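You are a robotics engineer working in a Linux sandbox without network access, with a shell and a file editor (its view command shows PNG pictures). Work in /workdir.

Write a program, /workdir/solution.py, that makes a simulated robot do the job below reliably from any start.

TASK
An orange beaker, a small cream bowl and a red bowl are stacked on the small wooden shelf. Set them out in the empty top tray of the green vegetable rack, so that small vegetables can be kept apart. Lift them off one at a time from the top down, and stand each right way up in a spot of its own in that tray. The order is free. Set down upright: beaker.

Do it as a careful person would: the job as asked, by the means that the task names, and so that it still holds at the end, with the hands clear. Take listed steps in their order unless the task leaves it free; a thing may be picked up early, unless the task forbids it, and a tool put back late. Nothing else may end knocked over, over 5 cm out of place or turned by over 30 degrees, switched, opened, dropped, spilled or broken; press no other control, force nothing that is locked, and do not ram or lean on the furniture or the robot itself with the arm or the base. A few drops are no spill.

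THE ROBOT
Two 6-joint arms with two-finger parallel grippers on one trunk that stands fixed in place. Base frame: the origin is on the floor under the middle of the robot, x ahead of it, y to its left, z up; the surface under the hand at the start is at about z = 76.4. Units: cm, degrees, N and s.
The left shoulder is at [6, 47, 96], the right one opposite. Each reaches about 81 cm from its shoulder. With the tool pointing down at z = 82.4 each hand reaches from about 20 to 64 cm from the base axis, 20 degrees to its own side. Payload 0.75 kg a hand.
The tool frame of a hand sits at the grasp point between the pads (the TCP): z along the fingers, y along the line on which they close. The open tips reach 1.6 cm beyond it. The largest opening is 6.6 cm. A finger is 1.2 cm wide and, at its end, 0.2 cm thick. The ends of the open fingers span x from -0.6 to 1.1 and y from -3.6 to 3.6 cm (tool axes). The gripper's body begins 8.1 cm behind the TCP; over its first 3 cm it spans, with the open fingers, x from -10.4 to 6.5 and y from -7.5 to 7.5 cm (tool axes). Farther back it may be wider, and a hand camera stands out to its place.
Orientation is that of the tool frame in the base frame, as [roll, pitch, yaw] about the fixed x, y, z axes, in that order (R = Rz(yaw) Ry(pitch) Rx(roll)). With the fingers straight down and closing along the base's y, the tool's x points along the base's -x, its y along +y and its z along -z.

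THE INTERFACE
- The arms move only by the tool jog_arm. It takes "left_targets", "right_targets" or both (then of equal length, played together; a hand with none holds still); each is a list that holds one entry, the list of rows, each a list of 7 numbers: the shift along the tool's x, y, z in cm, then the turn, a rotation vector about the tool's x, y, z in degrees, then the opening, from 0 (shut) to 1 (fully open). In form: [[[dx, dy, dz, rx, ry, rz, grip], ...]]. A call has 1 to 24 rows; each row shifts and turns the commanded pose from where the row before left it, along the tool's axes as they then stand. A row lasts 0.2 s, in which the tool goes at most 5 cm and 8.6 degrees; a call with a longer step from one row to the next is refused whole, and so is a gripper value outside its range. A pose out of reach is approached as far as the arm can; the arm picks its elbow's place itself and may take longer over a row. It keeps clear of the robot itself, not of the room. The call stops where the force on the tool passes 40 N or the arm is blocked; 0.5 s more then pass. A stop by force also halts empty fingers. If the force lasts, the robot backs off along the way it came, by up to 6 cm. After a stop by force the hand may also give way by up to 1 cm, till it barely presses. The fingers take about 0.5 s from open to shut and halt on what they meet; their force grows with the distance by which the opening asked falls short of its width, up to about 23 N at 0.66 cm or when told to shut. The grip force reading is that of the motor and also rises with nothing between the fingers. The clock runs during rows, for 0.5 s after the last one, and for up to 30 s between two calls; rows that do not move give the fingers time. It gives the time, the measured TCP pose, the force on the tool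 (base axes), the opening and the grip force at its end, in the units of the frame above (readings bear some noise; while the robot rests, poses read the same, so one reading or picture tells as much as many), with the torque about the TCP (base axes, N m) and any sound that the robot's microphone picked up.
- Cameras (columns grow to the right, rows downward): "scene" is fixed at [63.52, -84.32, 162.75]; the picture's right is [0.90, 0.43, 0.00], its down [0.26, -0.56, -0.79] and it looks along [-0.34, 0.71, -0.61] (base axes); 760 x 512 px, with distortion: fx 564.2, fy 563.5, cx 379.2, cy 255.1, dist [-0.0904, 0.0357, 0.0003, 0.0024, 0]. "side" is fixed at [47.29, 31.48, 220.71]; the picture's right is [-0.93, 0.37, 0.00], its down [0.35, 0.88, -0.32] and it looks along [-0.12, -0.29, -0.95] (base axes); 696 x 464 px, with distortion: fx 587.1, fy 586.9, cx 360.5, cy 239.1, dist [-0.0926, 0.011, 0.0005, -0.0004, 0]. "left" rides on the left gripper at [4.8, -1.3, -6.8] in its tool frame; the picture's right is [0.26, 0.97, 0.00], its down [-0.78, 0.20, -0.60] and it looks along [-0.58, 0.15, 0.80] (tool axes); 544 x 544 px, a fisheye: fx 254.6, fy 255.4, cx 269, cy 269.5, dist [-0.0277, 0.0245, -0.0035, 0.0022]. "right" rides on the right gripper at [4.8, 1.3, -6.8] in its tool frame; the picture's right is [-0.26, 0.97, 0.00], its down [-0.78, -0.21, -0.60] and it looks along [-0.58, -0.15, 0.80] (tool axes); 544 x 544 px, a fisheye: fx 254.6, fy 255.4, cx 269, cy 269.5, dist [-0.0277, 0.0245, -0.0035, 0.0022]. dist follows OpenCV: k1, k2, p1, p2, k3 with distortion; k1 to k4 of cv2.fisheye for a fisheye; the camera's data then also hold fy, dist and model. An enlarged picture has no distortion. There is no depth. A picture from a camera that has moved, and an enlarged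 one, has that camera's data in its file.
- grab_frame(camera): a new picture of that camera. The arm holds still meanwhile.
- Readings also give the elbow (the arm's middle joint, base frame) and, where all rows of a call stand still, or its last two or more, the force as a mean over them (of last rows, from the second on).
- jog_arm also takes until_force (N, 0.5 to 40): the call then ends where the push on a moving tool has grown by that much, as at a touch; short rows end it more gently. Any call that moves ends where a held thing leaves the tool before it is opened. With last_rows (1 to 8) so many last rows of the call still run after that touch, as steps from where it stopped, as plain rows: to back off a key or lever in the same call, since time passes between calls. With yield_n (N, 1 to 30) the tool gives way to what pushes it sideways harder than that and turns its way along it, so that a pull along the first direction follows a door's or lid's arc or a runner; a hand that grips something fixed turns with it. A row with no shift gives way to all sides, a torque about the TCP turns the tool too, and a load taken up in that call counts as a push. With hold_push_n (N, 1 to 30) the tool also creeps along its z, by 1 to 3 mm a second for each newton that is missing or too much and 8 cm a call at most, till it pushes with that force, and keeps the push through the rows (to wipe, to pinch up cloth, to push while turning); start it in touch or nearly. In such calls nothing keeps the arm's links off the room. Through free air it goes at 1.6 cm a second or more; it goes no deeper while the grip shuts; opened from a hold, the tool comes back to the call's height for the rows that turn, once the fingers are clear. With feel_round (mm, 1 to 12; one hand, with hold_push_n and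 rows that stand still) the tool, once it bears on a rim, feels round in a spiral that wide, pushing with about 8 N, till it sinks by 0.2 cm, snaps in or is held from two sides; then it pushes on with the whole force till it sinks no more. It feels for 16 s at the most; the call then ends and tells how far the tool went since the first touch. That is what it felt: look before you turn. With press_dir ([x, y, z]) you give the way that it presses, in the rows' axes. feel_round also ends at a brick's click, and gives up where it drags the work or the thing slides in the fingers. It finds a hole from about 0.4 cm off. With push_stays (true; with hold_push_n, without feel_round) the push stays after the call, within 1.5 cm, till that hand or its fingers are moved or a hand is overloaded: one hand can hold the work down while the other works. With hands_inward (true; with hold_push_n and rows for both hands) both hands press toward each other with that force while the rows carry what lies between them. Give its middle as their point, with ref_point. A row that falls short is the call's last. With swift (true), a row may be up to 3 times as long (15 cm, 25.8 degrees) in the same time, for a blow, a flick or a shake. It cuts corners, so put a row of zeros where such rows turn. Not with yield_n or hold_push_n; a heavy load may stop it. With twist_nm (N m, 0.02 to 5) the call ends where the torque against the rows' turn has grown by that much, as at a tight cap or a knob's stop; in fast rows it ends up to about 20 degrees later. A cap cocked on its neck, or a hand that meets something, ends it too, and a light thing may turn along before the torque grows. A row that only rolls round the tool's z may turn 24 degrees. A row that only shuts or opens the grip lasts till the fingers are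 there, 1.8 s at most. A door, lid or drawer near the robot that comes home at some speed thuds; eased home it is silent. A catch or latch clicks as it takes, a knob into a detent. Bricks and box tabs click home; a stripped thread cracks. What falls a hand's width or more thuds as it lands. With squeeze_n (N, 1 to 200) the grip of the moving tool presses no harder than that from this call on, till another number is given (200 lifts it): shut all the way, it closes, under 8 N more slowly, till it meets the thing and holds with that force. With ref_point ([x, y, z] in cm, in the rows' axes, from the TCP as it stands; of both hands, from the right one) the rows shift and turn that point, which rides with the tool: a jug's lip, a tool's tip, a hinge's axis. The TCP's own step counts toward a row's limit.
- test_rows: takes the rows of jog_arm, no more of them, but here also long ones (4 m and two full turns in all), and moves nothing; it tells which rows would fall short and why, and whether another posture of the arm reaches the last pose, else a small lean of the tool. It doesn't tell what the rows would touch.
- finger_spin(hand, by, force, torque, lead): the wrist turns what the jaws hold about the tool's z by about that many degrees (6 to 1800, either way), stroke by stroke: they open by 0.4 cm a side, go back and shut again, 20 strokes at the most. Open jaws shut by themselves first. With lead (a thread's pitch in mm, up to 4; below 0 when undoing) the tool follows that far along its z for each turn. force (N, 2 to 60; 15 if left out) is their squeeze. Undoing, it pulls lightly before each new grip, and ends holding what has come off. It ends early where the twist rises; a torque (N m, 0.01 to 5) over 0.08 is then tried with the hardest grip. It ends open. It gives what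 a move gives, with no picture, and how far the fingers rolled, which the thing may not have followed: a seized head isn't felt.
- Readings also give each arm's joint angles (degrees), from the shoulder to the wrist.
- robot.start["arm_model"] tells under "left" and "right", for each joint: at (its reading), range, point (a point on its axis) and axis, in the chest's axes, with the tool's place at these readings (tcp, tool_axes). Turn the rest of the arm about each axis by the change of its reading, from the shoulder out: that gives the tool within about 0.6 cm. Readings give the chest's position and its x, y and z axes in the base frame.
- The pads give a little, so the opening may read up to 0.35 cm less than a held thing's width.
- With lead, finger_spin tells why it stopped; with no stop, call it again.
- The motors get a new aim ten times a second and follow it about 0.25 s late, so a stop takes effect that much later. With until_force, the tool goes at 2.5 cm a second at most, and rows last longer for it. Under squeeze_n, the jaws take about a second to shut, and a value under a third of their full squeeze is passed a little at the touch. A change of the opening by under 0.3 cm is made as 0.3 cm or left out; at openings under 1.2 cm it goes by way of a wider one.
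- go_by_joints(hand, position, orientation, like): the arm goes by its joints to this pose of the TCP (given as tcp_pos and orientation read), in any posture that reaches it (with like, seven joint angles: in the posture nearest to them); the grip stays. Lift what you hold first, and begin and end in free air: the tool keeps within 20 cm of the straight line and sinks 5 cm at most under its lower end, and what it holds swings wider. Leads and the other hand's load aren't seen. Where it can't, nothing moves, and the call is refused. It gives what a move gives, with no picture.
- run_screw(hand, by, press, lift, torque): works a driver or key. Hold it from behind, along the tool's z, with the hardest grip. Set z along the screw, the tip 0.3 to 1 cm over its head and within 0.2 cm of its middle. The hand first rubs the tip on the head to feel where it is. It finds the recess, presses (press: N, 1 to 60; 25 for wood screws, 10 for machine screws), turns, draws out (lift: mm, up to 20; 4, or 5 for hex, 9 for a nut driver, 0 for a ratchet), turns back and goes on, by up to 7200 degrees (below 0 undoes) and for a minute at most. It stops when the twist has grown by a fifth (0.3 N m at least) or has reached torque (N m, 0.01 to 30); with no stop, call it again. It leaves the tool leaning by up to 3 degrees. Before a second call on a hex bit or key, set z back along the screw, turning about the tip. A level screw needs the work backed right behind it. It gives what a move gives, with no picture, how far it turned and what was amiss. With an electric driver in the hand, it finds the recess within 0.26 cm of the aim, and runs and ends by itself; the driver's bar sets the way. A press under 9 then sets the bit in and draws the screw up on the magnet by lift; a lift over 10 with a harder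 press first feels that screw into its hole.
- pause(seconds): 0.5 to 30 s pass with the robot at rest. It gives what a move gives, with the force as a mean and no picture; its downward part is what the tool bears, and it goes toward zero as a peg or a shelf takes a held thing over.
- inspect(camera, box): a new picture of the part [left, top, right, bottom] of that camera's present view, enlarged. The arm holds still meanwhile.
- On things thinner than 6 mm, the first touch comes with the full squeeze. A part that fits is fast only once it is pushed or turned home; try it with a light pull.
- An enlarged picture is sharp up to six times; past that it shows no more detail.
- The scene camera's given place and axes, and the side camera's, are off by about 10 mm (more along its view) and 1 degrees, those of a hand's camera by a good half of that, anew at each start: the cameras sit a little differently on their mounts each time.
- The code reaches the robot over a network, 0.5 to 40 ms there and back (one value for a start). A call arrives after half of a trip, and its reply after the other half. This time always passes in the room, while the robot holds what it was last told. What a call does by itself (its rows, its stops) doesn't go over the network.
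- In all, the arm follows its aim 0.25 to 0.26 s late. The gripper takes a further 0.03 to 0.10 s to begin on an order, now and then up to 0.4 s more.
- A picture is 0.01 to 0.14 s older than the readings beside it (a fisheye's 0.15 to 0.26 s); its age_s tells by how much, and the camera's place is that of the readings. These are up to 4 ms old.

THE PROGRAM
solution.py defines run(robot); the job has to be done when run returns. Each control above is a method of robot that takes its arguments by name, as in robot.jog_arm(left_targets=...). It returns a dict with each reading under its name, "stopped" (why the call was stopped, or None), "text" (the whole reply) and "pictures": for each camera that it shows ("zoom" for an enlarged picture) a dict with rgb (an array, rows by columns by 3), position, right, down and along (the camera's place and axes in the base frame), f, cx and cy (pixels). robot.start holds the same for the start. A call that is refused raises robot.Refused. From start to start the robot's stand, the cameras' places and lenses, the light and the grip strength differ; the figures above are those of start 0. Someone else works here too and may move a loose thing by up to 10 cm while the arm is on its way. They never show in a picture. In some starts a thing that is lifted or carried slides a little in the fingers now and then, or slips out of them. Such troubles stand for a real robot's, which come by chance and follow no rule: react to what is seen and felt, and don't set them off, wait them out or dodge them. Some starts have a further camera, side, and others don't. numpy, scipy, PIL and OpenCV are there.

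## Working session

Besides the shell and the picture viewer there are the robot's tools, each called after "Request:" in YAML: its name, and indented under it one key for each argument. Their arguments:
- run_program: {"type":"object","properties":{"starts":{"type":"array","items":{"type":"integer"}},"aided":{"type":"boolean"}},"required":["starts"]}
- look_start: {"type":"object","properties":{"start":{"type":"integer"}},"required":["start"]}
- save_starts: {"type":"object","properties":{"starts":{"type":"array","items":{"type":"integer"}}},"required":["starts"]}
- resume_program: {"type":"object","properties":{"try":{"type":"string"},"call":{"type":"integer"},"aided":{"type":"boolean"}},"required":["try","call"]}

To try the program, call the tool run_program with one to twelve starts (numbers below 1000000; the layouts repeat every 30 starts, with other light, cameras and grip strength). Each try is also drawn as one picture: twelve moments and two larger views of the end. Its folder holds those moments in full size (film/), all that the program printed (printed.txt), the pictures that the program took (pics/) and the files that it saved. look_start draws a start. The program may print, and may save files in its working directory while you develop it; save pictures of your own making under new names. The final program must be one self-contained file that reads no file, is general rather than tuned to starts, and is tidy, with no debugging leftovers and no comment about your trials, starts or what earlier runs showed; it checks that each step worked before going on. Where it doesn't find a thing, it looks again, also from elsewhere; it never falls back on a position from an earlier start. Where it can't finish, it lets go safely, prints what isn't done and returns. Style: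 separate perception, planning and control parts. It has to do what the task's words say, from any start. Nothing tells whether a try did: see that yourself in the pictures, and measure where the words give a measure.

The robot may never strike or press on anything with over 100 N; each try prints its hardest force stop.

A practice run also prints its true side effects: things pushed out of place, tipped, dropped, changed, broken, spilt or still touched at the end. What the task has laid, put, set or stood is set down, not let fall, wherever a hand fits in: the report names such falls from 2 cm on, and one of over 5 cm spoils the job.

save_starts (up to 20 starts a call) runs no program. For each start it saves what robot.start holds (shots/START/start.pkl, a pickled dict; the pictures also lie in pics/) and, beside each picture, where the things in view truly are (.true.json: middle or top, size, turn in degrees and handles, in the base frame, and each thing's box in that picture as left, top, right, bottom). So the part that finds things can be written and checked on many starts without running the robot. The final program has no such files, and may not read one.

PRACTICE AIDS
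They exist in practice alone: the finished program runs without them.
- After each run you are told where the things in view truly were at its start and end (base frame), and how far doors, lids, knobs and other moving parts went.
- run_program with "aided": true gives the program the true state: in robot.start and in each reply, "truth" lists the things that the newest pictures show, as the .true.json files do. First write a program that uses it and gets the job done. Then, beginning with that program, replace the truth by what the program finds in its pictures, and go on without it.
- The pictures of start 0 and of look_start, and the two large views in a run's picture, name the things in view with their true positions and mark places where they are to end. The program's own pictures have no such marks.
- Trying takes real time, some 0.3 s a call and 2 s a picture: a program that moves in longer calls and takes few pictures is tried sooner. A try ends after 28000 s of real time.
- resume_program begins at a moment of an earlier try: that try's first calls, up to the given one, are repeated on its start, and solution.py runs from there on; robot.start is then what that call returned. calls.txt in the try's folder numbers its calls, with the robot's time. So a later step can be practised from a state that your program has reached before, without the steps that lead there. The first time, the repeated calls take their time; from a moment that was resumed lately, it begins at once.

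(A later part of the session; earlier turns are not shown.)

```bash
cd /workdir && cat src/30_control.py src/40_job.py
```

```text
# ======================================================================================
# Control
# ======================================================================================

class Arm:
    """One arm with its gripper and camera.

    Friction holds each joint back, so the aim leads the wanted pose by an amount that is
    learnt for each joint and for each way that it turns.
    """

    def __init__(self, robot, hand):
        self.robot, self.hand = robot, hand
        self._read(robot.start)
        self._start_afresh()
        self.opening = FULL_GAP
        self.rising = np.zeros(6, bool)
        self.nominal_mount = self.pose.inverse() @ camera_pose(robot.start["pictures"][hand])
        self.mount, self.mount_agreement = self.nominal_mount, 0.0
        self.gains = white_gains(robot.start["pictures"][hand]["rgb"])

    def _read(self, reply):
        self.pose = Pose(np.array(reply[f"{self.hand}_tcp_pos"], float),
                         Rotation.from_euler("xyz", reply[f"{self.hand}_orientation"], degrees=True).as_matrix())
        self.gap, self.force = reply[f"{self.hand}_finger_gap"], reply[f"{self.hand}_ft_force"]

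    def _start_afresh(self):
        """After a move that was stopped or fell short, the robot counts rows from where the hand is."""
        self.aim, self.lead = self.pose, np.array([-JOINT_PLAY, JOINT_PLAY])

    def _joints(self, pose):
        return joints_for(self.hand, pose.pos, pose.rot)

    def _present_lead(self):
        return np.where(self.rising, self.lead[1], self.lead[0])

    def _send(self, aims):
        """Plays aims as rows, with further rows between those that lie too far apart."""
        steps = [self.aim]
        for aim in aims:
            length, angle = steps[-1].distance(aim)
            count = int(max(length / 4.8, angle / 8.4)) + 1
            steps += [steps[-1].toward(aim, (n + 1) / count) for n in range(count)]
        changes = [before.inverse() @ after for before, after in zip(steps, steps[1:])]
        rows = [np.r_[c.pos, np.degrees(turn_vector(c.rot)), self.opening / FULL_GAP].tolist() for c in changes]
        for first in range(0, len(rows), 24):
            reply = self.robot.jog_arm(**{f"{self.hand}_targets": [rows[first:first + 24]]})
            self._read(reply)
            self.aim = steps[min(first + 24, len(rows))]
            length, angle = self.aim.distance(self.pose)
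            if reply["stopped"] or ("out of reach" in reply["text"] and (length > 2.5 or angle > 3.5)):
                self._start_afresh()
                raise Trouble(reply["stopped"] or f"the {self.hand} hand fell short of its aim")

    def follow(self, poses, free=True):
        """Goes through poses. A move that ends in free air shows how much lead the joints need."""
        start = reached = self._joints(self.pose)
        aims = []
        for pose in poses:
            joints = self._joints(pose)
            moving = np.abs(joints - reached) > 0.12
            self.rising = np.where(moving, joints > reached, self.rising)
            reached = np.where(moving, joints, reached)
            aims.append(pose_for(self.hand, joints + self._present_lead()))
        self._send(aims + aims[-1:])
        if free:
            now = self._joints(self.pose)
            change = np.clip(self._joints(self.aim) - now - self._present_lead(), -2.0, 2.0)
            new_posture = np.abs(now - start).max() > 6
            self.lead += change * (np.array([~self.rising, self.rising]) | new_posture)
            play = np.clip(self.lead[1] - self.lead[0], 0.0, 3 * JOINT_PLAY)
            self.lead = self._present_lead() + np.array([-play * self.rising, play * ~self.rising])

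    def move(self, goal, step=1.0, free=True):
        self.follow(glide(self.pose, goal, step), free)

    def shift(self, by, step=1.0):
        self.move(self.pose.shifted(by), step)

    def nudge(self, by):
        """Shifts the aim itself, whatever the hand has made of it so far."""
        self._send([self.aim.shifted(by)])

    def settle(self, point):
        """Brings the TCP onto a point close by. Small errors sideways are left to the wrist, which has least play."""
        for _ in range(4):
            error = np.abs(self.pose.local(point))
            if np.all(error < [0.25, 0.08, 0.35]):
                return
            if np.all(error < [0.6, 0.6, 0.35]):
                wrist = self.pose.apply(-WRIST_TO_TCP * UP)
                self.follow([self.pose.turned(turn_between(self.pose.pos - wrist, point - wrist), wrist)])
            else:
                self.move(Pose(point, self.pose.rot))

    def touch_down(self, height):
        """Lowers the hand step by step till its load stands. Returns how far over an expected height the TCP is then.

        Friction, too, makes the hand fall behind its aim, so well above that height only a firm push counts.
        """
        lag, above = 0.0, self.pose.pos[2] - height
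        while above > -2.5:
            before = above
            self.nudge(-0.3 * UP)
            above = self.pose.pos[2] - height
            lag = max(0.0, lag + 0.2 - (before - above))
            if (lag > 0.2 and above < 0.5) or (lag > 0.05 and self.force[2] > 9.0 + 6.0 * ramp(above, 0.0, 2.0)):
                self.nudge(0.4 * UP)
                break
        return above

    def set_gap(self, gap):
        self.opening = gap
        self._send([self.aim] * 3)

    def look(self):
        """A new view from the hand's camera."""
        picture = self.robot.grab_frame(camera=self.hand)["pictures"][self.hand]
        self.pose = camera_pose(picture) @ self.nominal_mount.inverse()
        return self.view_of(picture)

    def view_of(self, picture):
        """A picture from the present pose, with the camera's true place and the fingers marked as hiding."""
        view = View(picture, self.gains)
        if self.gap > FULL_GAP - 0.2 and self.mount_agreement < 0.85:
            mount, agreement = fit_camera_mount(view, self.nominal_mount, self.gap)
            if agreement > self.mount_agreement:
                self.mount, self.mount_agreement = mount, agreement
        view.pose = self.pose @ self.mount
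        for side in (-1, 1):
            view.hide(self.pose.apply(finger_hull(side, self.gap)))
            view.hide(self.pose.apply(finger_root(side, self.gap)))
        return view


# ======================================================================================
# The job
# ======================================================================================

@dataclass
class Load:
    """A ware in a hand: its rim in the tool's axes, where it was taken, and how often putting it has failed."""
    arm: Arm
    held: Rim
    origin: Placing
    setbacks: int = 0


def names(wares):
    return ", ".join(ware.name for ware in wares)


class Job:
    """Looks round, moves one ware at a time, and after any trouble backs off and looks round again."""

    def __init__(self, robot):
        self.robot = robot
        self.arms = {hand: Arm(robot, hand) for hand in HANDS}
        self.scene = None
        self.stack_found = False
        self.load = None
        self.failed = {ware: [] for ware in TOP_DOWN}    # grips that didn't get hold of each
        self.tidied = {ware: 0 for ware in TOP_DOWN}     # how often the keeper has put each

    # ---- Getting about

    def other(self, arm):
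        return next(other for other in self.arms.values() if other is not arm)

    def nearest_arm(self, point):
        return self.arms[min(HANDS, key=lambda hand: np.linalg.norm(SHOULDERS[hand] - point))]

    @property
    def keeper(self):
        """The arm nearer to the tray: it watches the tray and reaches its far end."""
        return self.nearest_arm(self.scene.tray.pose.pos)

    def route(self, arm, goal, gap):
        """A way for a hand and its load past everything, the other hand included; None if there is none."""
        other = self.other(arm)
        scene = self.scene.with_balls(placed(body_balls(other.hand, other.gap), other.pose.pos, other.pose.rot))
        held = self.load.held if self.load and self.load.arm is arm else None
        return plan_route(scene, arm.hand, arm.pose, goal, max(arm.gap, gap), 2.0 if held else 3.0, held)

    def go(self, arm, goal, gap):
        route = self.route(arm, goal, gap)
        if route is None:
            raise Trouble(f"the {arm.hand} hand has no free way")
        arm.opening = gap
        arm.follow(route)

    def park(self, arm):
        goal = survey_pose(self.scene.tray) if arm is self.keeper else rest_pose(arm.hand)
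        if arm.pose.distance(goal)[0] > 3 or arm.opening < FULL_GAP:
            self.go(arm, goal, FULL_GAP)

    def clear_hands(self):
        """Brings the empty hands up out of whatever they are among, and parks them."""
        for arm in self.arms.values():
            if self.scene.clearance(placed(hand_balls(arm.hand, FULL_GAP), arm.pose.pos, arm.pose.rot)) < 2.0:
                arm.set_gap(max(arm.opening, TIGHT_GAP))
                arm.shift(6.0 * UP)
        self.park(self.other(self.keeper))
        self.park(self.keeper)

    # ---- Looking round

    def fixed_view(self):
        return View(self.robot.grab_frame(camera="scene")["pictures"]["scene"])

    def find_tray(self):
        tray = propose_tray([arm.look() for arm in self.arms.values()])
        if tray is None:
            for arm in self.arms.values():
                arm.move(rest_pose(arm.hand), 3.0)
            tray = propose_tray([self.fixed_view()] + [arm.look() for arm in self.arms.values()])
        if tray is None:
            raise Trouble("the tray is not in sight")
        self.scene = Scene(tray)

    def survey_tray(self):
        """Sees the tray and what stands in it afresh; wares that are no longer to be seen there are forgotten."""
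        scene, arm = self.scene, self.keeper
        self.park(arm)
        view = arm.look()
        tray, level, length = refine_tray(view, scene.tray, arm.pose.pos)
        if length < 60:
            scene.move_tray(propose_tray([view, self.fixed_view()]) or scene.tray)
            raise Trouble("the tray is not where it was expected")
        scene.move_tray(tray)
        view.pose = view.pose.turned(level, arm.pose.pos)
        for ware in TOP_DOWN:
            known = scene.rims.get(ware)
            if (known is None or scene.in_tray(known)) and not (self.load and self.load.held.ware is ware):
                guess = Rim(ware, tray.pose.pos + ware.height * UP if known is None else known.centre, UP)
                scene.note(ware, sight_rim(view, guess, standing_in(tray, ware)))

    def unseen(self):
        return [ware for ware in TOP_DOWN if ware not in self.scene.rims]

    def search(self, ground):
        """Looks for the unseen wares round a point on the shelf or the tray's floor, from one side after another."""
        scene, arm = self.scene, self.nearest_arm(ground)
        for pose in viewpoints(scene, arm.hand, ground + 10 * UP, 15.0, arm.pose):
            if self.unseen() and self.route(arm, pose, FULL_GAP):
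                self.go(arm, pose, FULL_GAP)
                view = arm.look()
                for rim in sight_stack(view, self.unseen(), ground):
                    scene.note(rim.ware, rim)
                for ware in self.unseen():
                    scene.note(ware, sight_fallen(view, ware, ground))

    def find_stack(self):
        """Looks for the stack off one end of the rack, then off the other."""
        scene = self.scene
        for guess in shelf_guesses(scene.tray):
            scene.stack_foot = guess
            self.search(guess)
            if RED in scene.rims:
                scene.stack_foot, self.stack_found = scene.rims[RED].centre - RED.height * UP, True
                return
        scene.stack_foot = shelf_guesses(scene.tray)[0]
        raise Trouble("the stack is not in sight")

    def look_round(self):
        """Finds everything afresh."""
        if self.scene is None:
            self.find_tray()
        scene = self.scene
        if scene.stack_foot is not None:
            self.clear_hands()
        self.park(self.keeper)
        scene.rims = {ware: rim for ware, rim in scene.rims.items() if scene.in_tray(rim)}
        self.survey_tray()
        if not self.stack_found:
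            self.find_stack()
        tray_halves = [scene.tray.pose.pos + side * TRAY_HALF[0] / 2 * scene.shelf_end for side in (1, -1)]
        for ground in [scene.stack_foot] + tray_halves:
            if self.unseen():
                self.park(self.other(self.nearest_arm(ground)))
                self.search(ground)
        self.insist_on_all()

    def insist_on_all(self):
        if self.unseen():
            raise Trouble(f"not in sight: {names(self.unseen())}")

    def sight(self, arm, ware, reach):
        """Sees a ware afresh near where it was, or returns None. What it stands in is taken to have gone along."""
        scene, guess = self.scene, self.scene.rims[ware]
        rim = sight_rim(arm.look(), guess, within(guess.centre, reach, 3.0))
        if rim:
            for other in scene.nested(guess):
                scene.rims[other] = scene.rims[other].moved(NO_MOTION.shifted(rim.centre - guess.centre))
            scene.rims[ware] = rim
        return rim

    def check_load(self):
        """Sees and feels afresh how the ware sits in the fingers. Returns the picture."""
        arm, held = self.load.arm, self.load.held
        view = arm.look()
        seen = sight_held(view, arm.pose, held)
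        if arm.gap < (EMPTY_GAP / 2 if seen else EMPTY_GAP):
            self.load = None
            raise Trouble(f"the {held.ware.name} is not in the hand")
        self.load.held = seen or held
        return view

    # ---- Taking and putting

    def watch(self, arm, planned):
        """Sees afresh a ware that a hand is on its way to. It must still be where its grip was planned."""
        rim = self.sight(arm, planned.ware, 14.0)
        if rim is None:
            raise Trouble(f"the {planned.ware.name} is not where it was")
        if np.linalg.norm(flat(rim.centre - planned.centre)) > 3.0:
            raise Moved(f"the {planned.ware.name} is no longer where its grip was planned")
        return rim

    def approach(self, grip, planned):
        """Brings the open fingers over a ware's rim, guided by the camera. Returns the rim as last seen."""
        arm, rise = self.arms[grip.hand], planned.ware.bite + 1.3
        gap, inward = entry_for(self.scene, planned)
        self.go(arm, grip.lookout(planned), gap)
        arm.move(grip.pose(self.watch(arm, planned), rise, inward))
        for _ in range(5):
            rim = self.watch(arm, planned)
            hover = grip.pose(rim, rise, inward).pos
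            near = np.linalg.norm(hover - arm.pose.pos) < 0.7
            arm.settle(hover)
            if near:
                return rim
        raise Trouble(f"the fingers don't come over the {planned.ware.name}'s rim")

    def pinch(self, grip, rim):
        """Lowers the fingers astride the wall, shuts them and checks that they hold it."""
        arm, ware = self.arms[grip.hand], rim.ware
        gap, inward = entry_for(self.scene, rim)
        entry = grip.pose(rim, ware.bite - 0.5, inward).pos
        arm.move(Pose(entry, arm.pose.rot), 0.5)
        arm.settle(entry)
        arm.move(Pose(grip.pose(rim, 0.0, inward).pos, arm.pose.rot), 0.5, free=False)
        axis, rim = rim.axis, self.sight(arm, ware, 14.0) or rim
        if angle_between(axis, rim.axis) > 15:
            raise Trouble(f"the {ware.name} has tipped as the fingers came down")
        if not between_fingers(rim.moved(arm.pose.inverse()), gap):
            raise Trouble(f"the {ware.name}'s rim is not between the fingers")
        shallow = (arm.pose.pos - grip.pose(rim).pos) @ rim.axis
        if shallow > 0.2:
            arm.nudge(-min(shallow, 1.0) * rim.axis)
        held = rim.moved(arm.pose.inverse())
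        arm.set_gap(0.0)
        self.load = Load(arm, held, Placing(rim.steadied(), arm.pose.rot))
        self.check_load()
        if TIP_Z - pinch_point(self.load.held)[2] < LEAST_BITE:
            self.let_go()
            raise Trouble(f"the fingers had too little of the {ware.name}")

    def take(self, ware, grip):
        """Gets hold of a ware. A grip that fails on a ware that stays put is remembered."""
        self.park(self.other(self.arms[grip.hand]))
        try:
            self.pinch(grip, self.approach(grip, self.scene.rims[ware].steadied()))
        except Trouble as trouble:
            if not isinstance(trouble, Moved):
                self.failed[ware].append(grip)
            raise

    def lift(self):
        """Raises the load straight up till it is free of what it stood on or in."""
        arm = self.load.arm
        for _ in range(3):
            rise = lift_for(self.scene, self.load.held.moved(arm.pose))
            if rise < 0.8:
                break
            arm.shift(rise * UP, 0.7)
            self.check_load()

    def check_spot(self, placing):
        """With the load over its spot, sees the tray and the neighbours from there. Returns the placing as so seen."""
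        scene, arm, ware = self.scene, self.load.arm, self.load.held.ware
        view = self.check_load()
        view.hide(ware_points(self.load.held.moved(arm.pose)))
        tray, _, length = refine_tray(view, scene.tray, arm.pose.pos, 1.0, (24, 12, 6, 3, 2))
        if length > 20:
            placing = replace(placing, spot=placing.spot.moved(tray.pose @ scene.tray.pose.inverse()))
            scene.move_tray(tray)
        for other, known in list(scene.rims.items()):
            if other is not ware and scene.in_tray(known):
                seen = sight_rim(view, known, standing_in(scene.tray, other))
                scene.note(other, seen if plain(seen) else known)
        if room_at(scene, ware, placing.spot.centre) < 0:
            raise Trouble(f"the spot for the {ware.name} is no longer free")
        return placing

    def put(self):
        """Carries the load to a free spot in the tray and sets it down."""
        scene, load = self.scene, self.load
        arm, ware = load.arm, load.held.ware
        self.lift()
        if arm is not self.keeper:
            self.survey_tray()
            self.insist_on_all()
        inside = load.held.moved(arm.pose).bottom < scene.tray.floor + TRAY_WALL
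        for placing in plan_put(scene, arm.hand, arm.pose, load.held):
            above = placing.pose(load.held).shifted(FREE_RISE * UP if inside else way_in(arm.hand, placing.spot))
            route = self.route(arm, above, 0.0)
            if route:
                break
        else:
            raise Trouble(f"there is no free spot in reach for the {ware.name}")
        arm.follow(route)
        self.set_down(self.check_spot(placing))
        self.tidied[ware] += arm is self.keeper

    def put_back(self):
        """Returns the load to where it was taken."""
        load = self.load
        self.lift()
        rise = lift_for(self.scene, load.origin.spot)
        self.go(load.arm, load.origin.pose(load.held).shifted(rise * UP), 0.0)
        self.check_load()
        self.set_down(load.origin)

    def set_down(self, placing):
        """Lowers the load from above its spot till it stands, and lets go."""
        load, arm = self.load, self.load.arm
        arm.move(placing.pose(load.held).shifted(FREE_RISE * UP), 0.8)
        self.check_load()
        if not -2.5 < arm.touch_down(placing.pose(load.held).pos[2]) < 1.8:
            raise Trouble(f"the {load.held.ware.name} does not come to stand at the height of its spot")
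        self.let_go()

    def let_go(self):
        """Opens the fingers and draws them up off a ware that stands."""
        self.check_load()
        arm, rim = self.load.arm, self.load.held.moved(self.load.arm.pose)
        self.scene.rims[rim.ware], self.load = rim, None
        arm.set_gap(entry_for(self.scene, rim)[0])
        rim = self.sight(arm, rim.ware, 2.0) or rim
        aside = pinch_point(rim.moved(arm.pose.inverse()))[1] * arm.pose.rot[:, 1]
        arm.shift(flat(aside) + (rim.ware.bite + 2.5) * UP, 0.7)
        if not self.sight(arm, rim.ware, 3.0):
            raise Trouble(f"the {rim.ware.name} is not where it was set down")

    # ---- The whole

    def undone(self):
        return [ware for ware in TOP_DOWN if not (self.scene and well_placed(self.scene, ware))]

    def work(self):
        """Goes on from wherever the job stands. Returns whether a last look shows it done."""
        if self.load:
            self.load.setbacks += 1
            self.check_load()
            if self.load.setbacks < 3:
                self.put()
            else:
                self.put_back()
        self.look_round()
        if not self.undone():
            return True
        for _ in range(2 * len(TOP_DOWN)):
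            if self.undone():
                self.take(*plan_move(self.scene, self.tidied, self.failed))
                self.put()
        return False

    def attempt(self, step):
        """Does a step and returns its result. No error may leave a hand holding on, so any gives None."""
        try:
            return step()
        except Exception as error:
            print(f"{type(error).__name__}: {error}")
            return None

    def lower_anywhere(self):
        """The last resort with a load: straight down onto whatever is under it."""
        arm = self.load.arm
        self.attempt(lambda: arm.touch_down(self.scene.tray.floor + self.load.held.ware.height))
        self.let_go()

    def give_up(self):
        """Sets down what is held and takes the hands away."""
        for step in (self.put_back, self.lower_anywhere):
            if self.load:
                self.attempt(step)
        if self.scene and not self.load:
            self.attempt(self.clear_hands)

    def run(self):
        if not any(self.attempt(self.work) for _ in range(ROUNDS)):
            self.give_up()
        if self.undone():
            print(f"Not done. Not seen standing upright and apart in the tray: {names(self.undone())}.")
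        else:
            print("Done.")


def run(robot):
    Job(robot).run()
```

```bash
cd /workdir && cat src/20_planning.py
```

```text
# ======================================================================================
# Planning
# ======================================================================================

class Trouble(Exception):
    """A step could not be done as planned."""


class Moved(Trouble):
    """A ware has been moved since a step was planned."""


# ---- The arm ------------------------------------------------------------------------------

def joints_for(hand, pos, rot):
    """Waist, shoulder, elbow and the three wrist angles (degrees) for any array of tool poses."""
    wrist = pos - WRIST_TO_TCP * rot[..., 2] - SHOULDERS[hand]
    span = np.linalg.norm(wrist, axis=-1)
    slope = np.arccos(wrist[..., 2] / span)
    upper = np.hypot(*UPPER_ARM)

    def corner(beside, opposite):
        return np.arccos(np.clip((beside ** 2 + span ** 2 - opposite ** 2) / (2 * beside * span), -1, 1))

    waist = np.arctan2(wrist[..., 1], wrist[..., 0])
    shoulder = slope - corner(upper, FOREARM) - np.arctan2(*UPPER_ARM)
    forearm = slope + corner(FOREARM, upper)
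    frame = Rotation.from_euler("ZY", np.stack([waist, forearm], axis=-1).reshape(-1, 2)).as_matrix()
    rest = frame.reshape(*waist.shape, 3, 3).swapaxes(-1, -2) @ rot
    return np.degrees(np.stack([waist, shoulder, forearm - shoulder, np.arctan2(rest[..., 1, 2], rest[..., 0, 2]),
                                np.arccos(np.clip(rest[..., 2, 2], -1, 1)),
                                np.arctan2(rest[..., 2, 1], -rest[..., 2, 0])], axis=-1))


def pose_for(hand, joints):
    """The tool's pose at some joint angles."""
    waist, shoulder, elbow = joints[:3]
    upper = Rotation.from_euler("ZY", [waist, shoulder], degrees=True)
    forearm = Rotation.from_euler("ZY", [waist, shoulder + elbow], degrees=True)
    tool = forearm * Rotation.from_euler("ZYZ", joints[3:], degrees=True)
    wrist = SHOULDERS[hand] + upper.apply([UPPER_ARM[0], 0, UPPER_ARM[1]]) + forearm.apply(FOREARM * UP)
    return Pose(wrist + tool.apply(WRIST_TO_TCP * UP), tool.as_matrix())


def joint_margin(joints):
    """Degrees to the nearest end of a joint's working range; below 0 for a pose out of reach."""
    return np.minimum(joints - JOINT_RANGES[:, 0], JOINT_RANGES[:, 1] - joints).min(axis=-1)


# ---- What may be touched on the way ---------------------------------------------------------

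def finger_balls(gap):
    """Balls (x, y, z, radius) in the tool's axes along the fingers."""
    return np.array([[*finger_point(side, gap, back, edge, True), 0.0]
                     for side in (-1, 1) for back in (0.0, 1.5, 3.0, 4.5) for edge in (0, 1)])


def body_balls(hand, gap):
    """The same for the rest of the hand: finger roots, rail, cameras and wrist."""
    roots = [[x, side * (gap / 2 + 1.6), z, 1.4] for x in (-1.5, 1.9) for side in (-1, 1) for z in (-4.9, -6.8)]
    rail = [[x, y, -9.6, 2.0] for x in (-1.0, 1.0) for y in (-6.0, -3.0, 0.0, 3.0, 6.0)]
    cameras = [[5.3, -1.3 * WARE_SIDE[hand], -7.4, 2.2], [-8.0, -1.0, -11.5, 3.6], [-8.0, 1.0, -11.5, 3.6]]
    wrist = [[0.0, 0.0, z, 4.5] for z in (-13.5, -17.0, -21.0)]
    return np.array(roots + rail + cameras + wrist)


def hand_balls(hand, gap):
    return np.concatenate([finger_balls(gap), body_balls(hand, gap)])


def placed(balls, pos, rot):
    """Balls given in the tool's axes, at any array of tool poses."""
    centres = balls[:, :3] @ rot.swapaxes(-1, -2) + pos[..., None, :]
    return np.concatenate([centres, np.broadcast_to(balls[:, 3:], (*centres.shape[:-1], 1))], axis=-1)


def outside(beside, above):
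    """Distance from a solid, given how far a point lies beside it and above it."""
    return np.hypot(np.maximum(beside, 0), np.maximum(above, 0)) + np.minimum(np.maximum(beside, above), 0)


def from_ware(rim, points):
    """Distances from the cylinder round a ware."""
    along = (points - rim.middle) @ rim.axis
    beside = np.linalg.norm(points - rim.middle - along[..., None] * rim.axis, axis=-1)
    return outside(beside - rim.ware.radius - rim.ware.half_band, np.abs(along) - rim.ware.height / 2)


class Scene:
    """Where the tray, the shelf and the wares were last seen."""

    def __init__(self, tray):
        self.tray = tray
        self.rims = {}
        self.stack_foot = None
        self.balls = np.zeros((0, 4))

    def with_balls(self, balls):
        """The same scene with further things in the way."""
        scene = copy(self)
        scene.balls = balls
        return scene

    def note(self, ware, rim):
        """Takes over a new sighting of a ware, or forgets it if there is none."""
        if rim is None:
            self.rims.pop(ware, None)
        else:
            self.rims[ware] = rim

    def in_tray(self, rim):
        return self.tray.margin(rim.centre) > 0 and rim.centre[2] < self.tray.floor + 14

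    def nested(self, rim):
        """The wares that share a stack with a rim, its own included."""
        return {rim.ware} | {ware for ware, other in self.rims.items()
                             if np.linalg.norm(flat(other.middle - rim.middle)) < max(ware.radius, rim.ware.radius)}

    def move_tray(self, tray):
        """Takes over a new sighting of the tray; what stands in it goes along."""
        change = tray.pose @ self.tray.pose.inverse()
        self.rims = {ware: rim.moved(change) if self.in_tray(rim) else rim for ware, rim in self.rims.items()}
        self.tray = tray

    @property
    def shelf_end(self):
        """The horizontal direction along the tray toward the end at which the shelf stands."""
        along = self.tray.pose.rot[:, 0]
        return along * np.sign(along @ (self.stack_foot - self.tray.pose.pos))

    @property
    def backward(self):
        """The horizontal direction across the tray, away from the robot."""
        return self.tray.pose.rot[:, 1] * np.sign(self.tray.pose.rot[0, 1])

    def _from_rack(self, points):
        """Distances from the tray's floor, its walls, its posts and whatever is behind it."""
        local = self.tray.pose.local(points)
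        height = local[..., 2]
        return [height,
                outside(np.abs(self.tray.margin(points) - TRAY_SIDE / 2) - TRAY_SIDE / 2, height - TRAY_WALL),
                outside(np.linalg.norm(np.abs(local[..., :2]) - TRAY_HALF, axis=-1) - 2.5, height - TRAY_POST),
                TRAY_HALF[1] - (points - self.tray.pose.pos) @ self.backward]

    def _from_shelf(self, points):
        """Distances from the shelf's board and from its parts behind and beyond the stack."""
        offset = points - self.stack_foot
        beyond, behind, height = offset @ self.shelf_end, offset @ self.backward, offset[..., 2]
        past_tray = (points - self.tray.pose.pos) @ self.shelf_end - TRAY_HALF[0]
        return [outside(np.maximum(5 - past_tray, -14 - behind), height),
                outside(KEEP_OUT[0][0] - behind, -beyond - 2),
                *(outside(np.maximum(room - beyond, -front - behind), height - top) for room, front, top in KEEP_OUT)]

    def clearance(self, balls, ignore=()):
        """The least distance of balls (..., n, 4) from everything but some wares."""
        points = balls[..., :3]
        distances = [outside(points[..., 0] - ROBOT_PLATE[0], points[..., 2] - ROBOT_PLATE[1])]
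        distances += self._from_rack(points)
        if self.stack_foot is not None:
            distances += self._from_shelf(points)
        distances += [from_ware(rim, points) for ware, rim in self.rims.items() if ware not in ignore]
        distances += [np.linalg.norm(points - ball[:3], axis=-1) - ball[3] for ball in self.balls]
        return (np.min(distances, axis=0) - balls[..., 3]).min(axis=-1)


# ---- Grips and spots ------------------------------------------------------------------------

@dataclass(frozen=True)
class Grip:
    """A pinch on a ware's wall: where round the rim, and how far the hand leans along the wall (degrees)."""
    hand: str
    azimuth: float
    lean: float

    def pose(self, rim, rise=0.0, inward=0.0):
        """The tool's pose in the pinch, or drawn back up the wall, or off it toward the ware's middle."""
        ware = rim.ware
        flare, lean = np.radians([ware.flare, self.lean])
        bite = ware.bite * min(1.0, np.cos(lean) / np.cos(np.radians(30)))
        out = turn_between(UP, rim.axis) @ heading(self.azimuth)
        along = np.cross(rim.axis, out)
        up_wall = np.cos(flare) * rim.axis + np.sin(flare) * out
        into = np.cross(up_wall, along)
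        rot = axes_from(-np.cos(lean) * up_wall - np.sin(lean) * along, WARE_SIDE[self.hand] * into)
        pads = rim.centre + ware.radius * out + (rise - bite / 2) * up_wall + inward * into
        return Pose(pads - rot @ [np.mean(TIP_X), 0.0, TIP_Z - bite / 2 / np.cos(lean)], rot)

    def lookout(self, rim):
        """The pose from which the hand has a close look before it goes for the rim."""
        return self.pose(rim).shifted(LOOK_RISE * unit(rim.axis + 0.5 * UP))


@dataclass(frozen=True)
class Placing:
    """Where a held ware is to stand, and the tool's orientation there."""
    spot: Rim
    rot: np.ndarray
    score: float = 0.0

    def pose(self, held):
        """The tool's pose that stands a ware, whose rim is given in the tool's axes, on the spot."""
        rot = turn_between(self.rot @ held.axis, self.spot.axis) @ self.rot
        return Pose(self.spot.centre - rot @ held.centre, rot)


def way_in(hand, rim):
    """From a spot in the tray to the place over the walls from which a ware is lowered to it."""
    inward = unit(flat(SHOULDERS[hand]) - rim.centre * [1, 1, 0])
    return (TRAY_WALL + 2.0) * UP + (rim.ware.radius - rim.ware.foot_radius) * inward


def hemmed_in(scene, rim):
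    """Whether a rim lies so close inside another that a finger only just fits between them."""
    return rim.ware is CREAM and RED in scene.nested(rim)


def entry_for(scene, rim):
    """How far the fingers open to go down over a rim, and how far off it they keep toward the ware's middle."""
    return (TIGHT_GAP, 0.2) if hemmed_in(scene, rim) else (PINCH_GAP, 0.0)


def slot_quality(scene, rim, azimuth):
    """How good, up to 1, the room is for the outer finger on one side of a rim."""
    if not hemmed_in(scene, rim):
        return 1.0
    width = RED.radius - CREAM.radius + (scene.rims[RED].centre - rim.centre) @ heading(azimuth)
    return 0.2 + 0.8 * ramp(width, 0.7, 1.25)


def lift_for(scene, rim):
    """How far a ware has to rise to come free of what it stands on or in."""
    under = [scene.rims[ware].centre[2] + 2.0 for ware in scene.nested(rim) if ware is not rim.ware]
    ground = scene.tray.floor if scene.tray.margin(rim.centre) > 0 else scene.stack_foot[2]
    return max(under + [ground + FREE_RISE]) - rim.bottom


def pose_quality(scene, hand, places, rot, away, ware, among):
    """How good, up to 1, it is to hold a ware with the tool at some places and on its way from them.

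    The fingers may go among some wares. At 0 or below a place won't do.
    """
    pos = places + np.array([0.0, 0.3, 0.6, 1.0])[:, None, None] * away
    quality = np.minimum(joint_margin(joints_for(hand, pos, rot)).min(axis=0) / 10, 1.0)
    pos = pos[:, quality > 0]
    room = np.minimum(scene.clearance(placed(finger_balls(PINCH_GAP), pos, rot), among),
                      scene.clearance(placed(body_balls(hand, PINCH_GAP), pos, rot), {ware}))
    quality[quality > 0] = np.minimum(quality[quality > 0], (room.min(axis=0) - 0.3) / 2.2)
    return quality


def room_at(scene, ware, spots):
    """The room that a ware has to spare toward the tray's walls and the other wares, with its middle at some spots."""
    room = scene.tray.margin(spots) - TRAY_SIDE - ware.radius
    for other in scene.rims.values():
        if other.ware is not ware and scene.in_tray(other):
            apart = np.linalg.norm((spots - other.middle)[..., :2], axis=-1)
            overhang = np.linalg.norm(flat(other.centre - other.middle))
            room = np.minimum(room, apart - overhang - ware.radius - other.ware.radius - 2.0)
    return room


def well_placed(scene, ware):
    """Whether a ware stands upright on the tray's floor, apart from the others."""
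    rim = scene.rims.get(ware)
    return (rim is not None and scene.in_tray(rim) and rim.tilt < UPRIGHT and rim.bottom < scene.tray.floor + 2.0
            and room_at(scene, ware, rim.centre) > -1.2)


def home_of(scene, ware):
    """Where a ware should end: the first to come goes farthest from the shelf."""
    return scene.tray.pose.pos + HOMES[TOP_DOWN.index(ware)] * scene.shelf_end + ware.height * UP


def plan_take(scene, hand, rim, lean, failed):
    """The best grip with a given lean on a ware where it stands, and its quality; grips that failed count less."""
    among = scene.nested(rim) if hemmed_in(scene, rim) else {rim.ware}
    options = []
    for azimuth in range(0, 360, 15):
        grip = Grip(hand, azimuth, lean)
        pose = grip.pose(rim)
        joints = joints_for(hand, pose.pos, pose.rot)
        high_side = (pose.pos - grip.pose(replace(rim, axis=UP)).pos)[2] / rim.ware.radius
        ease = min(joint_margin(joints), 40) / 400 - abs(joints[5]) / 3000 + 0.5 * high_side
        doubt = 0.6 ** sum(other.hand == hand and abs(wrapped(other.azimuth - azimuth)) < 25 for other in failed)
        looks_in = ramp(unit(pose.apply(CAMERA_PLACES[hand]) - rim.centre) @ rim.axis, 0.2, 0.4)
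        quality = min(looks_in, slot_quality(scene, rim, azimuth))
        for away in (grip.lookout(rim).pos - pose.pos, lift_for(scene, rim) * UP):
            if quality > 0:
                quality = min(quality, pose_quality(scene, hand, pose.pos[None], pose.rot, away, rim.ware, among)[0])
        options.append((doubt * quality, ease * (quality > 0), grip))
    quality, _, grip = max(options, key=lambda option: option[0] + option[1])
    return grip, quality


def plan_put(scene, hand, pose, held):
    """Spots for a held ware, each with its turn there, from the tool's pose now; the best first."""
    ware = held.ware
    grid = np.stack(np.meshgrid(np.arange(-24, 24.1, 1.5), np.arange(-10.5, 10.6, 1.5), [ware.height]), axis=-1)
    spots = scene.tray.pose.apply(grid.reshape(-1, 3))
    spots = spots[room_at(scene, ware, spots) > 1.0]
    if len(spots) == 0:
        return []
    roomy = room_at(scene, ware, spots) / 3.0
    astray = np.linalg.norm(spots - home_of(scene, ware), axis=1)
    away = way_in(hand, Rim(ware, spots, UP))
    upright = turn_between(pose.rot @ held.axis, UP) @ pose.rot
    roll = joints_for(hand, pose.pos, pose.rot)[5]
    placings = []
    for yaw in range(-180, 180, 15):
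        rot = turn(np.radians(yaw) * UP) @ upright
        places = spots - rot @ held.centre
        quality = np.minimum(pose_quality(scene, hand, places, rot, away, ware, {ware}), roomy)
        score = np.where(quality > 0, quality - 0.03 * np.minimum(astray, 8.0) - 0.002 * astray, -np.inf)
        best = score.argmax()
        if quality[best] > 0:
            twist = abs(joints_for(hand, places[best], rot)[5] - roll)
            effort = abs(yaw) / 1500 + ramp(twist, 120, 240)
            placings.append(Placing(Rim(ware, spots[best], UP), rot, score[best] - effort))
    return sorted(placings, key=lambda placing: -placing.score)


def plan_grip(scene, rim, failed):
    """The grip that serves best to bring a ware to its spot in the tray, or toward it; None if there is none.

    A grip's score is the sum of how well it takes and how well it puts, less a handicap for leaning.
    Grips that can't come up to the best so far are not worked out.
    """
    best, best_score = None, -np.inf
    most = 40 if rim.tilt < 45 else 60
    for lean, hand in product(sorted(range(-most, most + 1, 10), key=abs), HANDS):
        handicap = 2.8 / rim.ware.radius * (lean / most) ** 2
        if 1.95 - handicap > best_score:
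            grip, quality = plan_take(scene, hand, rim, lean, failed)
            if quality > 0 and quality + 0.95 - handicap > best_score:
                pose = grip.pose(rim)
                placings = plan_put(scene, hand, pose, rim.moved(pose.inverse()))
                if placings and quality + placings[0].score - handicap > best_score:
                    best, best_score = grip, quality + placings[0].score - handicap
    return best


def plan_move(scene, tidied, failed):
    """The ware to move next and the grip for it; tidied counts how often each has been brought toward its home.

    First come wares that stand badly in the tray, then those that stand where the next has to come in,
    then the top of the stack. If that finds no room, the others are moved closer to their homes.
    """
    def astray(ware):
        return (scene.rims[ware].centre - home_of(scene, ware)) @ scene.shelf_end

    def on_top(ware):
        return ware is min(scene.nested(scene.rims[ware]), key=TOP_DOWN.index)

    waiting = [ware for ware in TOP_DOWN if not well_placed(scene, ware)]
    standing = sorted((ware for ware in TOP_DOWN if ware not in waiting), key=tidied.get)
    untidy = [ware for ware in waiting if scene.in_tray(scene.rims[ware])]
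    in_the_way = [ware for ware in standing if tidied[ware] == 0 and astray(ware) > 5.0]
    spare = [ware for ware in standing if tidied[ware] < 3 and astray(ware) > 2.0]
    for ware in filter(on_top, dict.fromkeys(untidy + in_the_way + waiting + spare)):
        grip = plan_grip(scene, scene.rims[ware].steadied(), failed[ware])
        if grip:
            return ware, grip
    raise Trouble(f"no hand can bring the {waiting[0].name} to a free spot")


# ---- Viewpoints and routes ------------------------------------------------------------------

def rest_pose(hand):
    """Tool down, high over the robot's own plate."""
    side = np.sign(SHOULDERS[hand][1])
    return pose_for(hand, np.array([-62.0 * side, -20.0, 92.0, 0.0, 108.0, 0.0]))


def survey_pose(tray):
    """From where a hand's camera sees the whole tray past the open fingers."""
    return Pose(tray.pose.pos + [-1.0, 0.0, 33.0], axes_from([0.12, 0.0, -1.0], heading(90)))


def shelf_guesses(tray):
    """Where the foot of the stack may be: off either end of the rack, the one nearer the robot first."""
    ends = [tray.pose.pos + side * (TRAY_HALF[0] + 15) * tray.pose.rot[:, 0] + [-3.0, 0.0, 10.0] for side in (1, -1)]
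    return sorted(ends, key=lambda end: abs(end[1]))


def viewpoints(scene, hand, target, distance, present):
    """A few poses, reachable and free, that point the tool at a target from unlike sides; the handiest first."""
    balls, toward_arm = hand_balls(hand, FULL_GAP), bearing(SHOULDERS[hand] - target)
    options = []
    for lean, side in [(0, 0), *product((15, 30, 45), (0, -45, 45, -90, 90, -135, 135))]:
        back = np.cos(np.radians(lean)) * UP + np.sin(np.radians(lean)) * heading(toward_arm + side)
        for roll in range(0, 360, 30):
            pose = Pose(target + distance * back, axes_from(-back, heading(roll)))
            joints = joints_for(hand, pose.pos, pose.rot)
            if joint_margin(joints) > 3 and scene.clearance(placed(balls, pose.pos, pose.rot)) > 3:
                options.append((lean + abs(side) / 10 + present.distance(pose)[1] / 6, pose))
    chosen = []
    for _, pose in sorted(options, key=lambda option: option[0]):
        if all(angle_between(pose.rot[:, 2], other.rot[:, 2]) > 35 for other in chosen):
            chosen.append(pose)
    return chosen


def hump(part):
    """How much of a detour is taken at some part of the way."""
    return min(1.0, 4 * part, 4 * (1 - part))


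def glide(start, goal, step, point=np.zeros(3), detour=np.zeros(3)):
    """Poses from start to goal. A point of the tool goes straight or by a detour; turns go about the vertical."""
    _, _, z, w = Rotation.from_matrix(goal.rot @ start.rot.T).as_quat()
    yaw = np.radians(wrapped(np.degrees(2 * np.arctan2(z, w))))
    lean = turn_vector(start.rot.T @ turn(-yaw * UP) @ goal.rot)
    first, last = start.apply(point), goal.apply(point)
    angle = abs(yaw) + np.linalg.norm(lean)
    length = np.linalg.norm(last - first) + 2.5 * np.linalg.norm(detour) + np.linalg.norm(point) * angle
    count = int(np.ceil(max(length / step, np.degrees(angle) / (2.0 * step), 1)))
    poses = []
    for part in np.arange(1, count + 1) / count:
        rot = turn(part * yaw * UP) @ start.rot @ turn(part * lean)
        poses.append(Pose(first + part * (last - first) + hump(part) * detour - rot @ point, rot))
    return poses


def swing(hand, start, goal, step, detour):
    """The same with the joints turning evenly, so that none runs into the end of its range."""
    first, last = joints_for(hand, start.pos, start.rot), joints_for(hand, goal.pos, goal.rot)
    length = start.distance(goal)[0] + 2.5 * np.linalg.norm(detour)
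    count = int(np.ceil(max(length / step, np.abs(last - first).max() / (2.0 * step), 1)))
    return [pose_for(hand, first + part * (last - first)).shifted(hump(part) * detour)
            for part in np.arange(1, count + 1) / count]


def plan_route(scene, hand, start, goal, gap, step, held=None):
    """Poses along the freest of several ways to a goal, or None; held is a ware's rim in the tool's axes."""
    balls = hand_balls(hand, gap)
    if held:
        balls = np.concatenate([balls, np.pad(ware_points(held), ((0, 0), (0, 1)))])
    point = held.centre if held else np.zeros(3)
    inward = unit(flat(SHOULDERS[hand] - (start.pos + goal.pos) / 2))
    least_margin = min(-4.0, joint_margin(joints_for(hand, start.pos, start.rot)) - 2.0)
    options = []
    for by_joints, pull, rise in product((False,) if held else (False, True), (0, 4, 9), (0, 2, 4, 7, 10, 14, 19)):
        detour = rise * UP + pull * inward
        poses = swing(hand, start, goal, step, detour) if by_joints else glide(start, goal, step, point, detour)
        pos, rot = np.array([p.pos for p in [start] + poses]), np.array([p.rot for p in [start] + poses])
        joints = joints_for(hand, pos, rot)
        if joint_margin(joints).min() < least_margin or np.abs(np.diff(joints, axis=0)).max() > 60:
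            continue
        room = scene.clearance(placed(balls, pos, rot), {held.ware} if held else ())
        if room.min() > min(0.5, room[0] - 0.2, room[-1] - 0.2):
            options.append((min(room.min(), 2.0 if held else 4.0) - 0.04 * rise - 0.1 * pull - by_joints, poses))
    return max(options, key=lambda option: option[0])[1] if options else None
```

```bash
cd /workdir && cat harness.py dev_stub.py lg.sh build.sh show.py; ls runs | tail -40
```

```text
"""dev wrapper: logs calls, estimates and truth to log.txt / log.pkl"""
import sys,pickle,time,traceback,numpy as np
sys.path.insert(0,'/workdir')
import sol
np.set_printoptions(precision=2,suppress=True,linewidth=200)
class Wrap:
    def __init__(s,robot):
        s.r=robot;s.start=robot.start;s.Refused=robot.Refused;s.f=open('log.txt','w');s.n=0;s.np=0;s.truth=robot.start.get('truth');s.rec=[];s.clock=0
    def say(s,*a): print(*a,file=s.f,flush=True)
    def __getattr__(s,name):
        def call(**kw):
            r=getattr(s.r,name)(**kw);s.n+=1
            if r.get('truth') and r.get('pictures'): s.truth=r['truth']
            if r.get('pictures'): s.np+=1
            if name=='jog_arm':
                h=[k for k in kw if k.endswith('_targets')][0][:-8];s.clock=r['clock']
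                snd=[l for l in r['text'].split('\n') if 'out of reach' in l or 'sound' in l or 'hear' in l or 'thud' in l]
                s.say(f"  #{s.n} t{r['clock']:.0f} {h} rows {len(kw[h+'_targets'][0])}{' PUSH' if 'hold_push_n' in kw else ''} p",np.array(r[h+'_tcp_pos']),'gap',r[h+'_finger_gap'],'gf',r[h+'_grasp_force'],'F',np.array(r[h+'_ft_force']),r['stopped'] or '',*snd)
            else: s.say(f"  #{s.n} {name}",kw.get('camera',''),'pic',s.np)
            return r
        return call
    def true(s,ware):
        if not s.truth: return None
        for t in s.truth:
            if t['name']=='beaker' and ware.name=='beaker': return t
            if t['name']=='enamel bowl' and ware.name!='beaker' and (max(t['size'][:2])>13.4)==(ware.name=='red bowl'): return t
def run(robot,main=None):
    W=Wrap(robot);t0=time.time()
    def patch(obj,name,after):
        f=getattr(obj,name)
        def g(*a,**k):
            r=f(*a,**k);after(r,*a,**k);return r
        setattr(obj,name,g)
    arms=[];patch(sol.Arm,'__init__',lambda r,self,*a:arms.append(self));last=[None]
    def seen(view,self,*a,**k):
        last[0]=self;W.rec.append(dict(n=W.n,hand=self.hand,tool=(self.pose.pos,self.pose.rot),cam=(view.pose.pos,view.pose.rot),gap=self.gap,pic=a[0],truth=W.truth,rims=[]))
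    patch(sol.Arm,'view_of',seen)
    def rimlog(r,view,guess,*a,**k):
        ware=getattr(guess,'ware',guess);t=W.true(ware);W.rec[-1]['cam']=(view.pose.pos,view.pose.rot)
        W.rec[-1]['rims'].append((ware.name,None if r is None else (r.centre,r.axis,r.support,r.extent),(guess.centre,guess.axis) if guess is not ware else None))
        if r is None: W.say('   RIM',ware.name,'NONE',t and t['centre']);return
        loc=r.moved(last[0].pose.inverse())
        W.say('   RIM',ware.name,r.centre,f'tilt {r.tilt:.1f} sup {r.support:.2f} ext {r.extent:.2f} pinch',sol.pinch_point(loc),loc.axis,'' if not t else f"true {np.array(t['centre'])} tilt {t['tilt']}")
    patch(sol,'sight_rim',rimlog)
    patch(sol,'sight_held',lambda r,view,tool,held:rimlog(r and r.moved(tool),view,held.moved(tool)))
    patch(sol,'refine_tray',lambda r,*a,**k:W.say('   TRAY',r[0].pose.pos,round(sol.bearing(r[0].pose.rot[:,0]),1),np.degrees(sol.turn_vector(r[1])),round(r[2],2)))
    patch(sol,'plan_grip',lambda r,scene,rim,*a,**k:W.say('PLAN',rim.ware.name,r))
    patch(sol,'sight_fallen',lambda r,view,ware,g:(W.say('   FALLEN'),rimlog(r,view,ware)))
    patch(sol,'plan_put',lambda r,*a,**k:sys._getframe(2).f_code.co_name!='plan_grip' and W.say('PUT',r and (r[0].spot.centre,round(float(r[0].score),2))))
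    patch(sol.Arm,'follow',lambda r,self,poses,*a,**k:W.say('        err',self.pose.pos-poses[-1].pos,round(self.pose.distance(poses[-1])[1],1),'lead',self.lead[:,1:3].T.ravel(),'elbow',round(self._joints(self.pose)[2])))
    pr=print
    sol.print=lambda *a:(W.say('PRINT',*a),pr(*a))
    try: (main or sol.run)(W)
    except Exception as e:
        W.say(traceback.format_exc());print('EXC',repr(e))
    finally:
        W.say('mounts',[(a.hand,a.mount.pos-a.nominal_mount.pos,round(a.mount_agreement,2)) for a in arms],'real s',round(time.time()-t0))
        pickle.dump(W.rec,open('log.pkl','wb'))
import sys; sys.path.insert(0,'/workdir')
from harness import run
# lg.sh RUN [pattern] : compact log
grep -v '^        err' runs/$1/log.txt | sed -e 's/  */ /g' -e 's/\[ /[/g' | cut -c1-${2:-190}
cat src/*.py > ${1:-sol.py}
"""show.py RUN first last [scale] : hand pictures of a run with the fitted rims"""
import sys,pickle,glob,numpy as np,cv2
from sol import *
from mont import mont
def load(run):
    rec=pickle.load(open(glob.glob(f'runs/{run}')[0]+'/log.pkl','rb'));g={}
    for r in rec:
        if r['hand'] not in g: g[r['hand']]=white_gains(r['pic']['rgb'])
        r['gains']=g[r['hand']]
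    return rec
def view(r):
    v=View(r['pic'],r['gains']);v.pose=Pose(*r['cam']);T=Pose(*r['tool'])
    for side in(-1,1):
        v.hide(T.apply(finger_hull(side,r['gap'])));v.hide(T.apply(finger_root(side,r['gap'])))
    return v
W={w.name:w for w in TOP_DOWN}
def draw(r):
    v=view(r);im=v.rgb.copy()
    for name,f,g in r['rims']:
        if f:
            for p in v.project(f[0]+W[name].radius*spokes(f[1],40)): cv2.circle(im,tuple(np.rint(p).astype(int)),1,(0,255,255),-1)
    cv2.putText(im,f"#{r['n']}",(5,25),0,.8,(255,255,0),2);return im
if __name__=='__main__':
    rec=load(sys.argv[1])
    if ',' in sys.argv[2]: sel=[r for r in rec if r['n'] in map(int,sys.argv[2].strip(',').split(','))];sc=float(sys.argv[3]) if len(sys.argv)>3 else .7
    else: sel=[r for r in rec if int(sys.argv[2])<=r['n']<=int(sys.argv[3])];sc=float(sys.argv[4]) if len(sys.argv)>4 else .7
    mont([draw(r) for r in sel],min(len(sel),int(1600/(544*sc))),'v/a.png',sc)
018_start26
018_start32
018_start34
018_start36
019_start26
019_start31
019_start32
019_start34
019_start36
019_start38
019_start39
019_start40
020_start11
020_start14
020_start22
020_start41
020_start42
020_start43
021_start11
021_start44
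021_start45
021_start46
021_start47
021_start48
022_start49
022_start50
022_start51
022_start52
023_start53
023_start54
023_start55
023_start56
024_start57
024_start58
024_start59
025_start1
026_start60
026_start61
026_start62
026_start63
```

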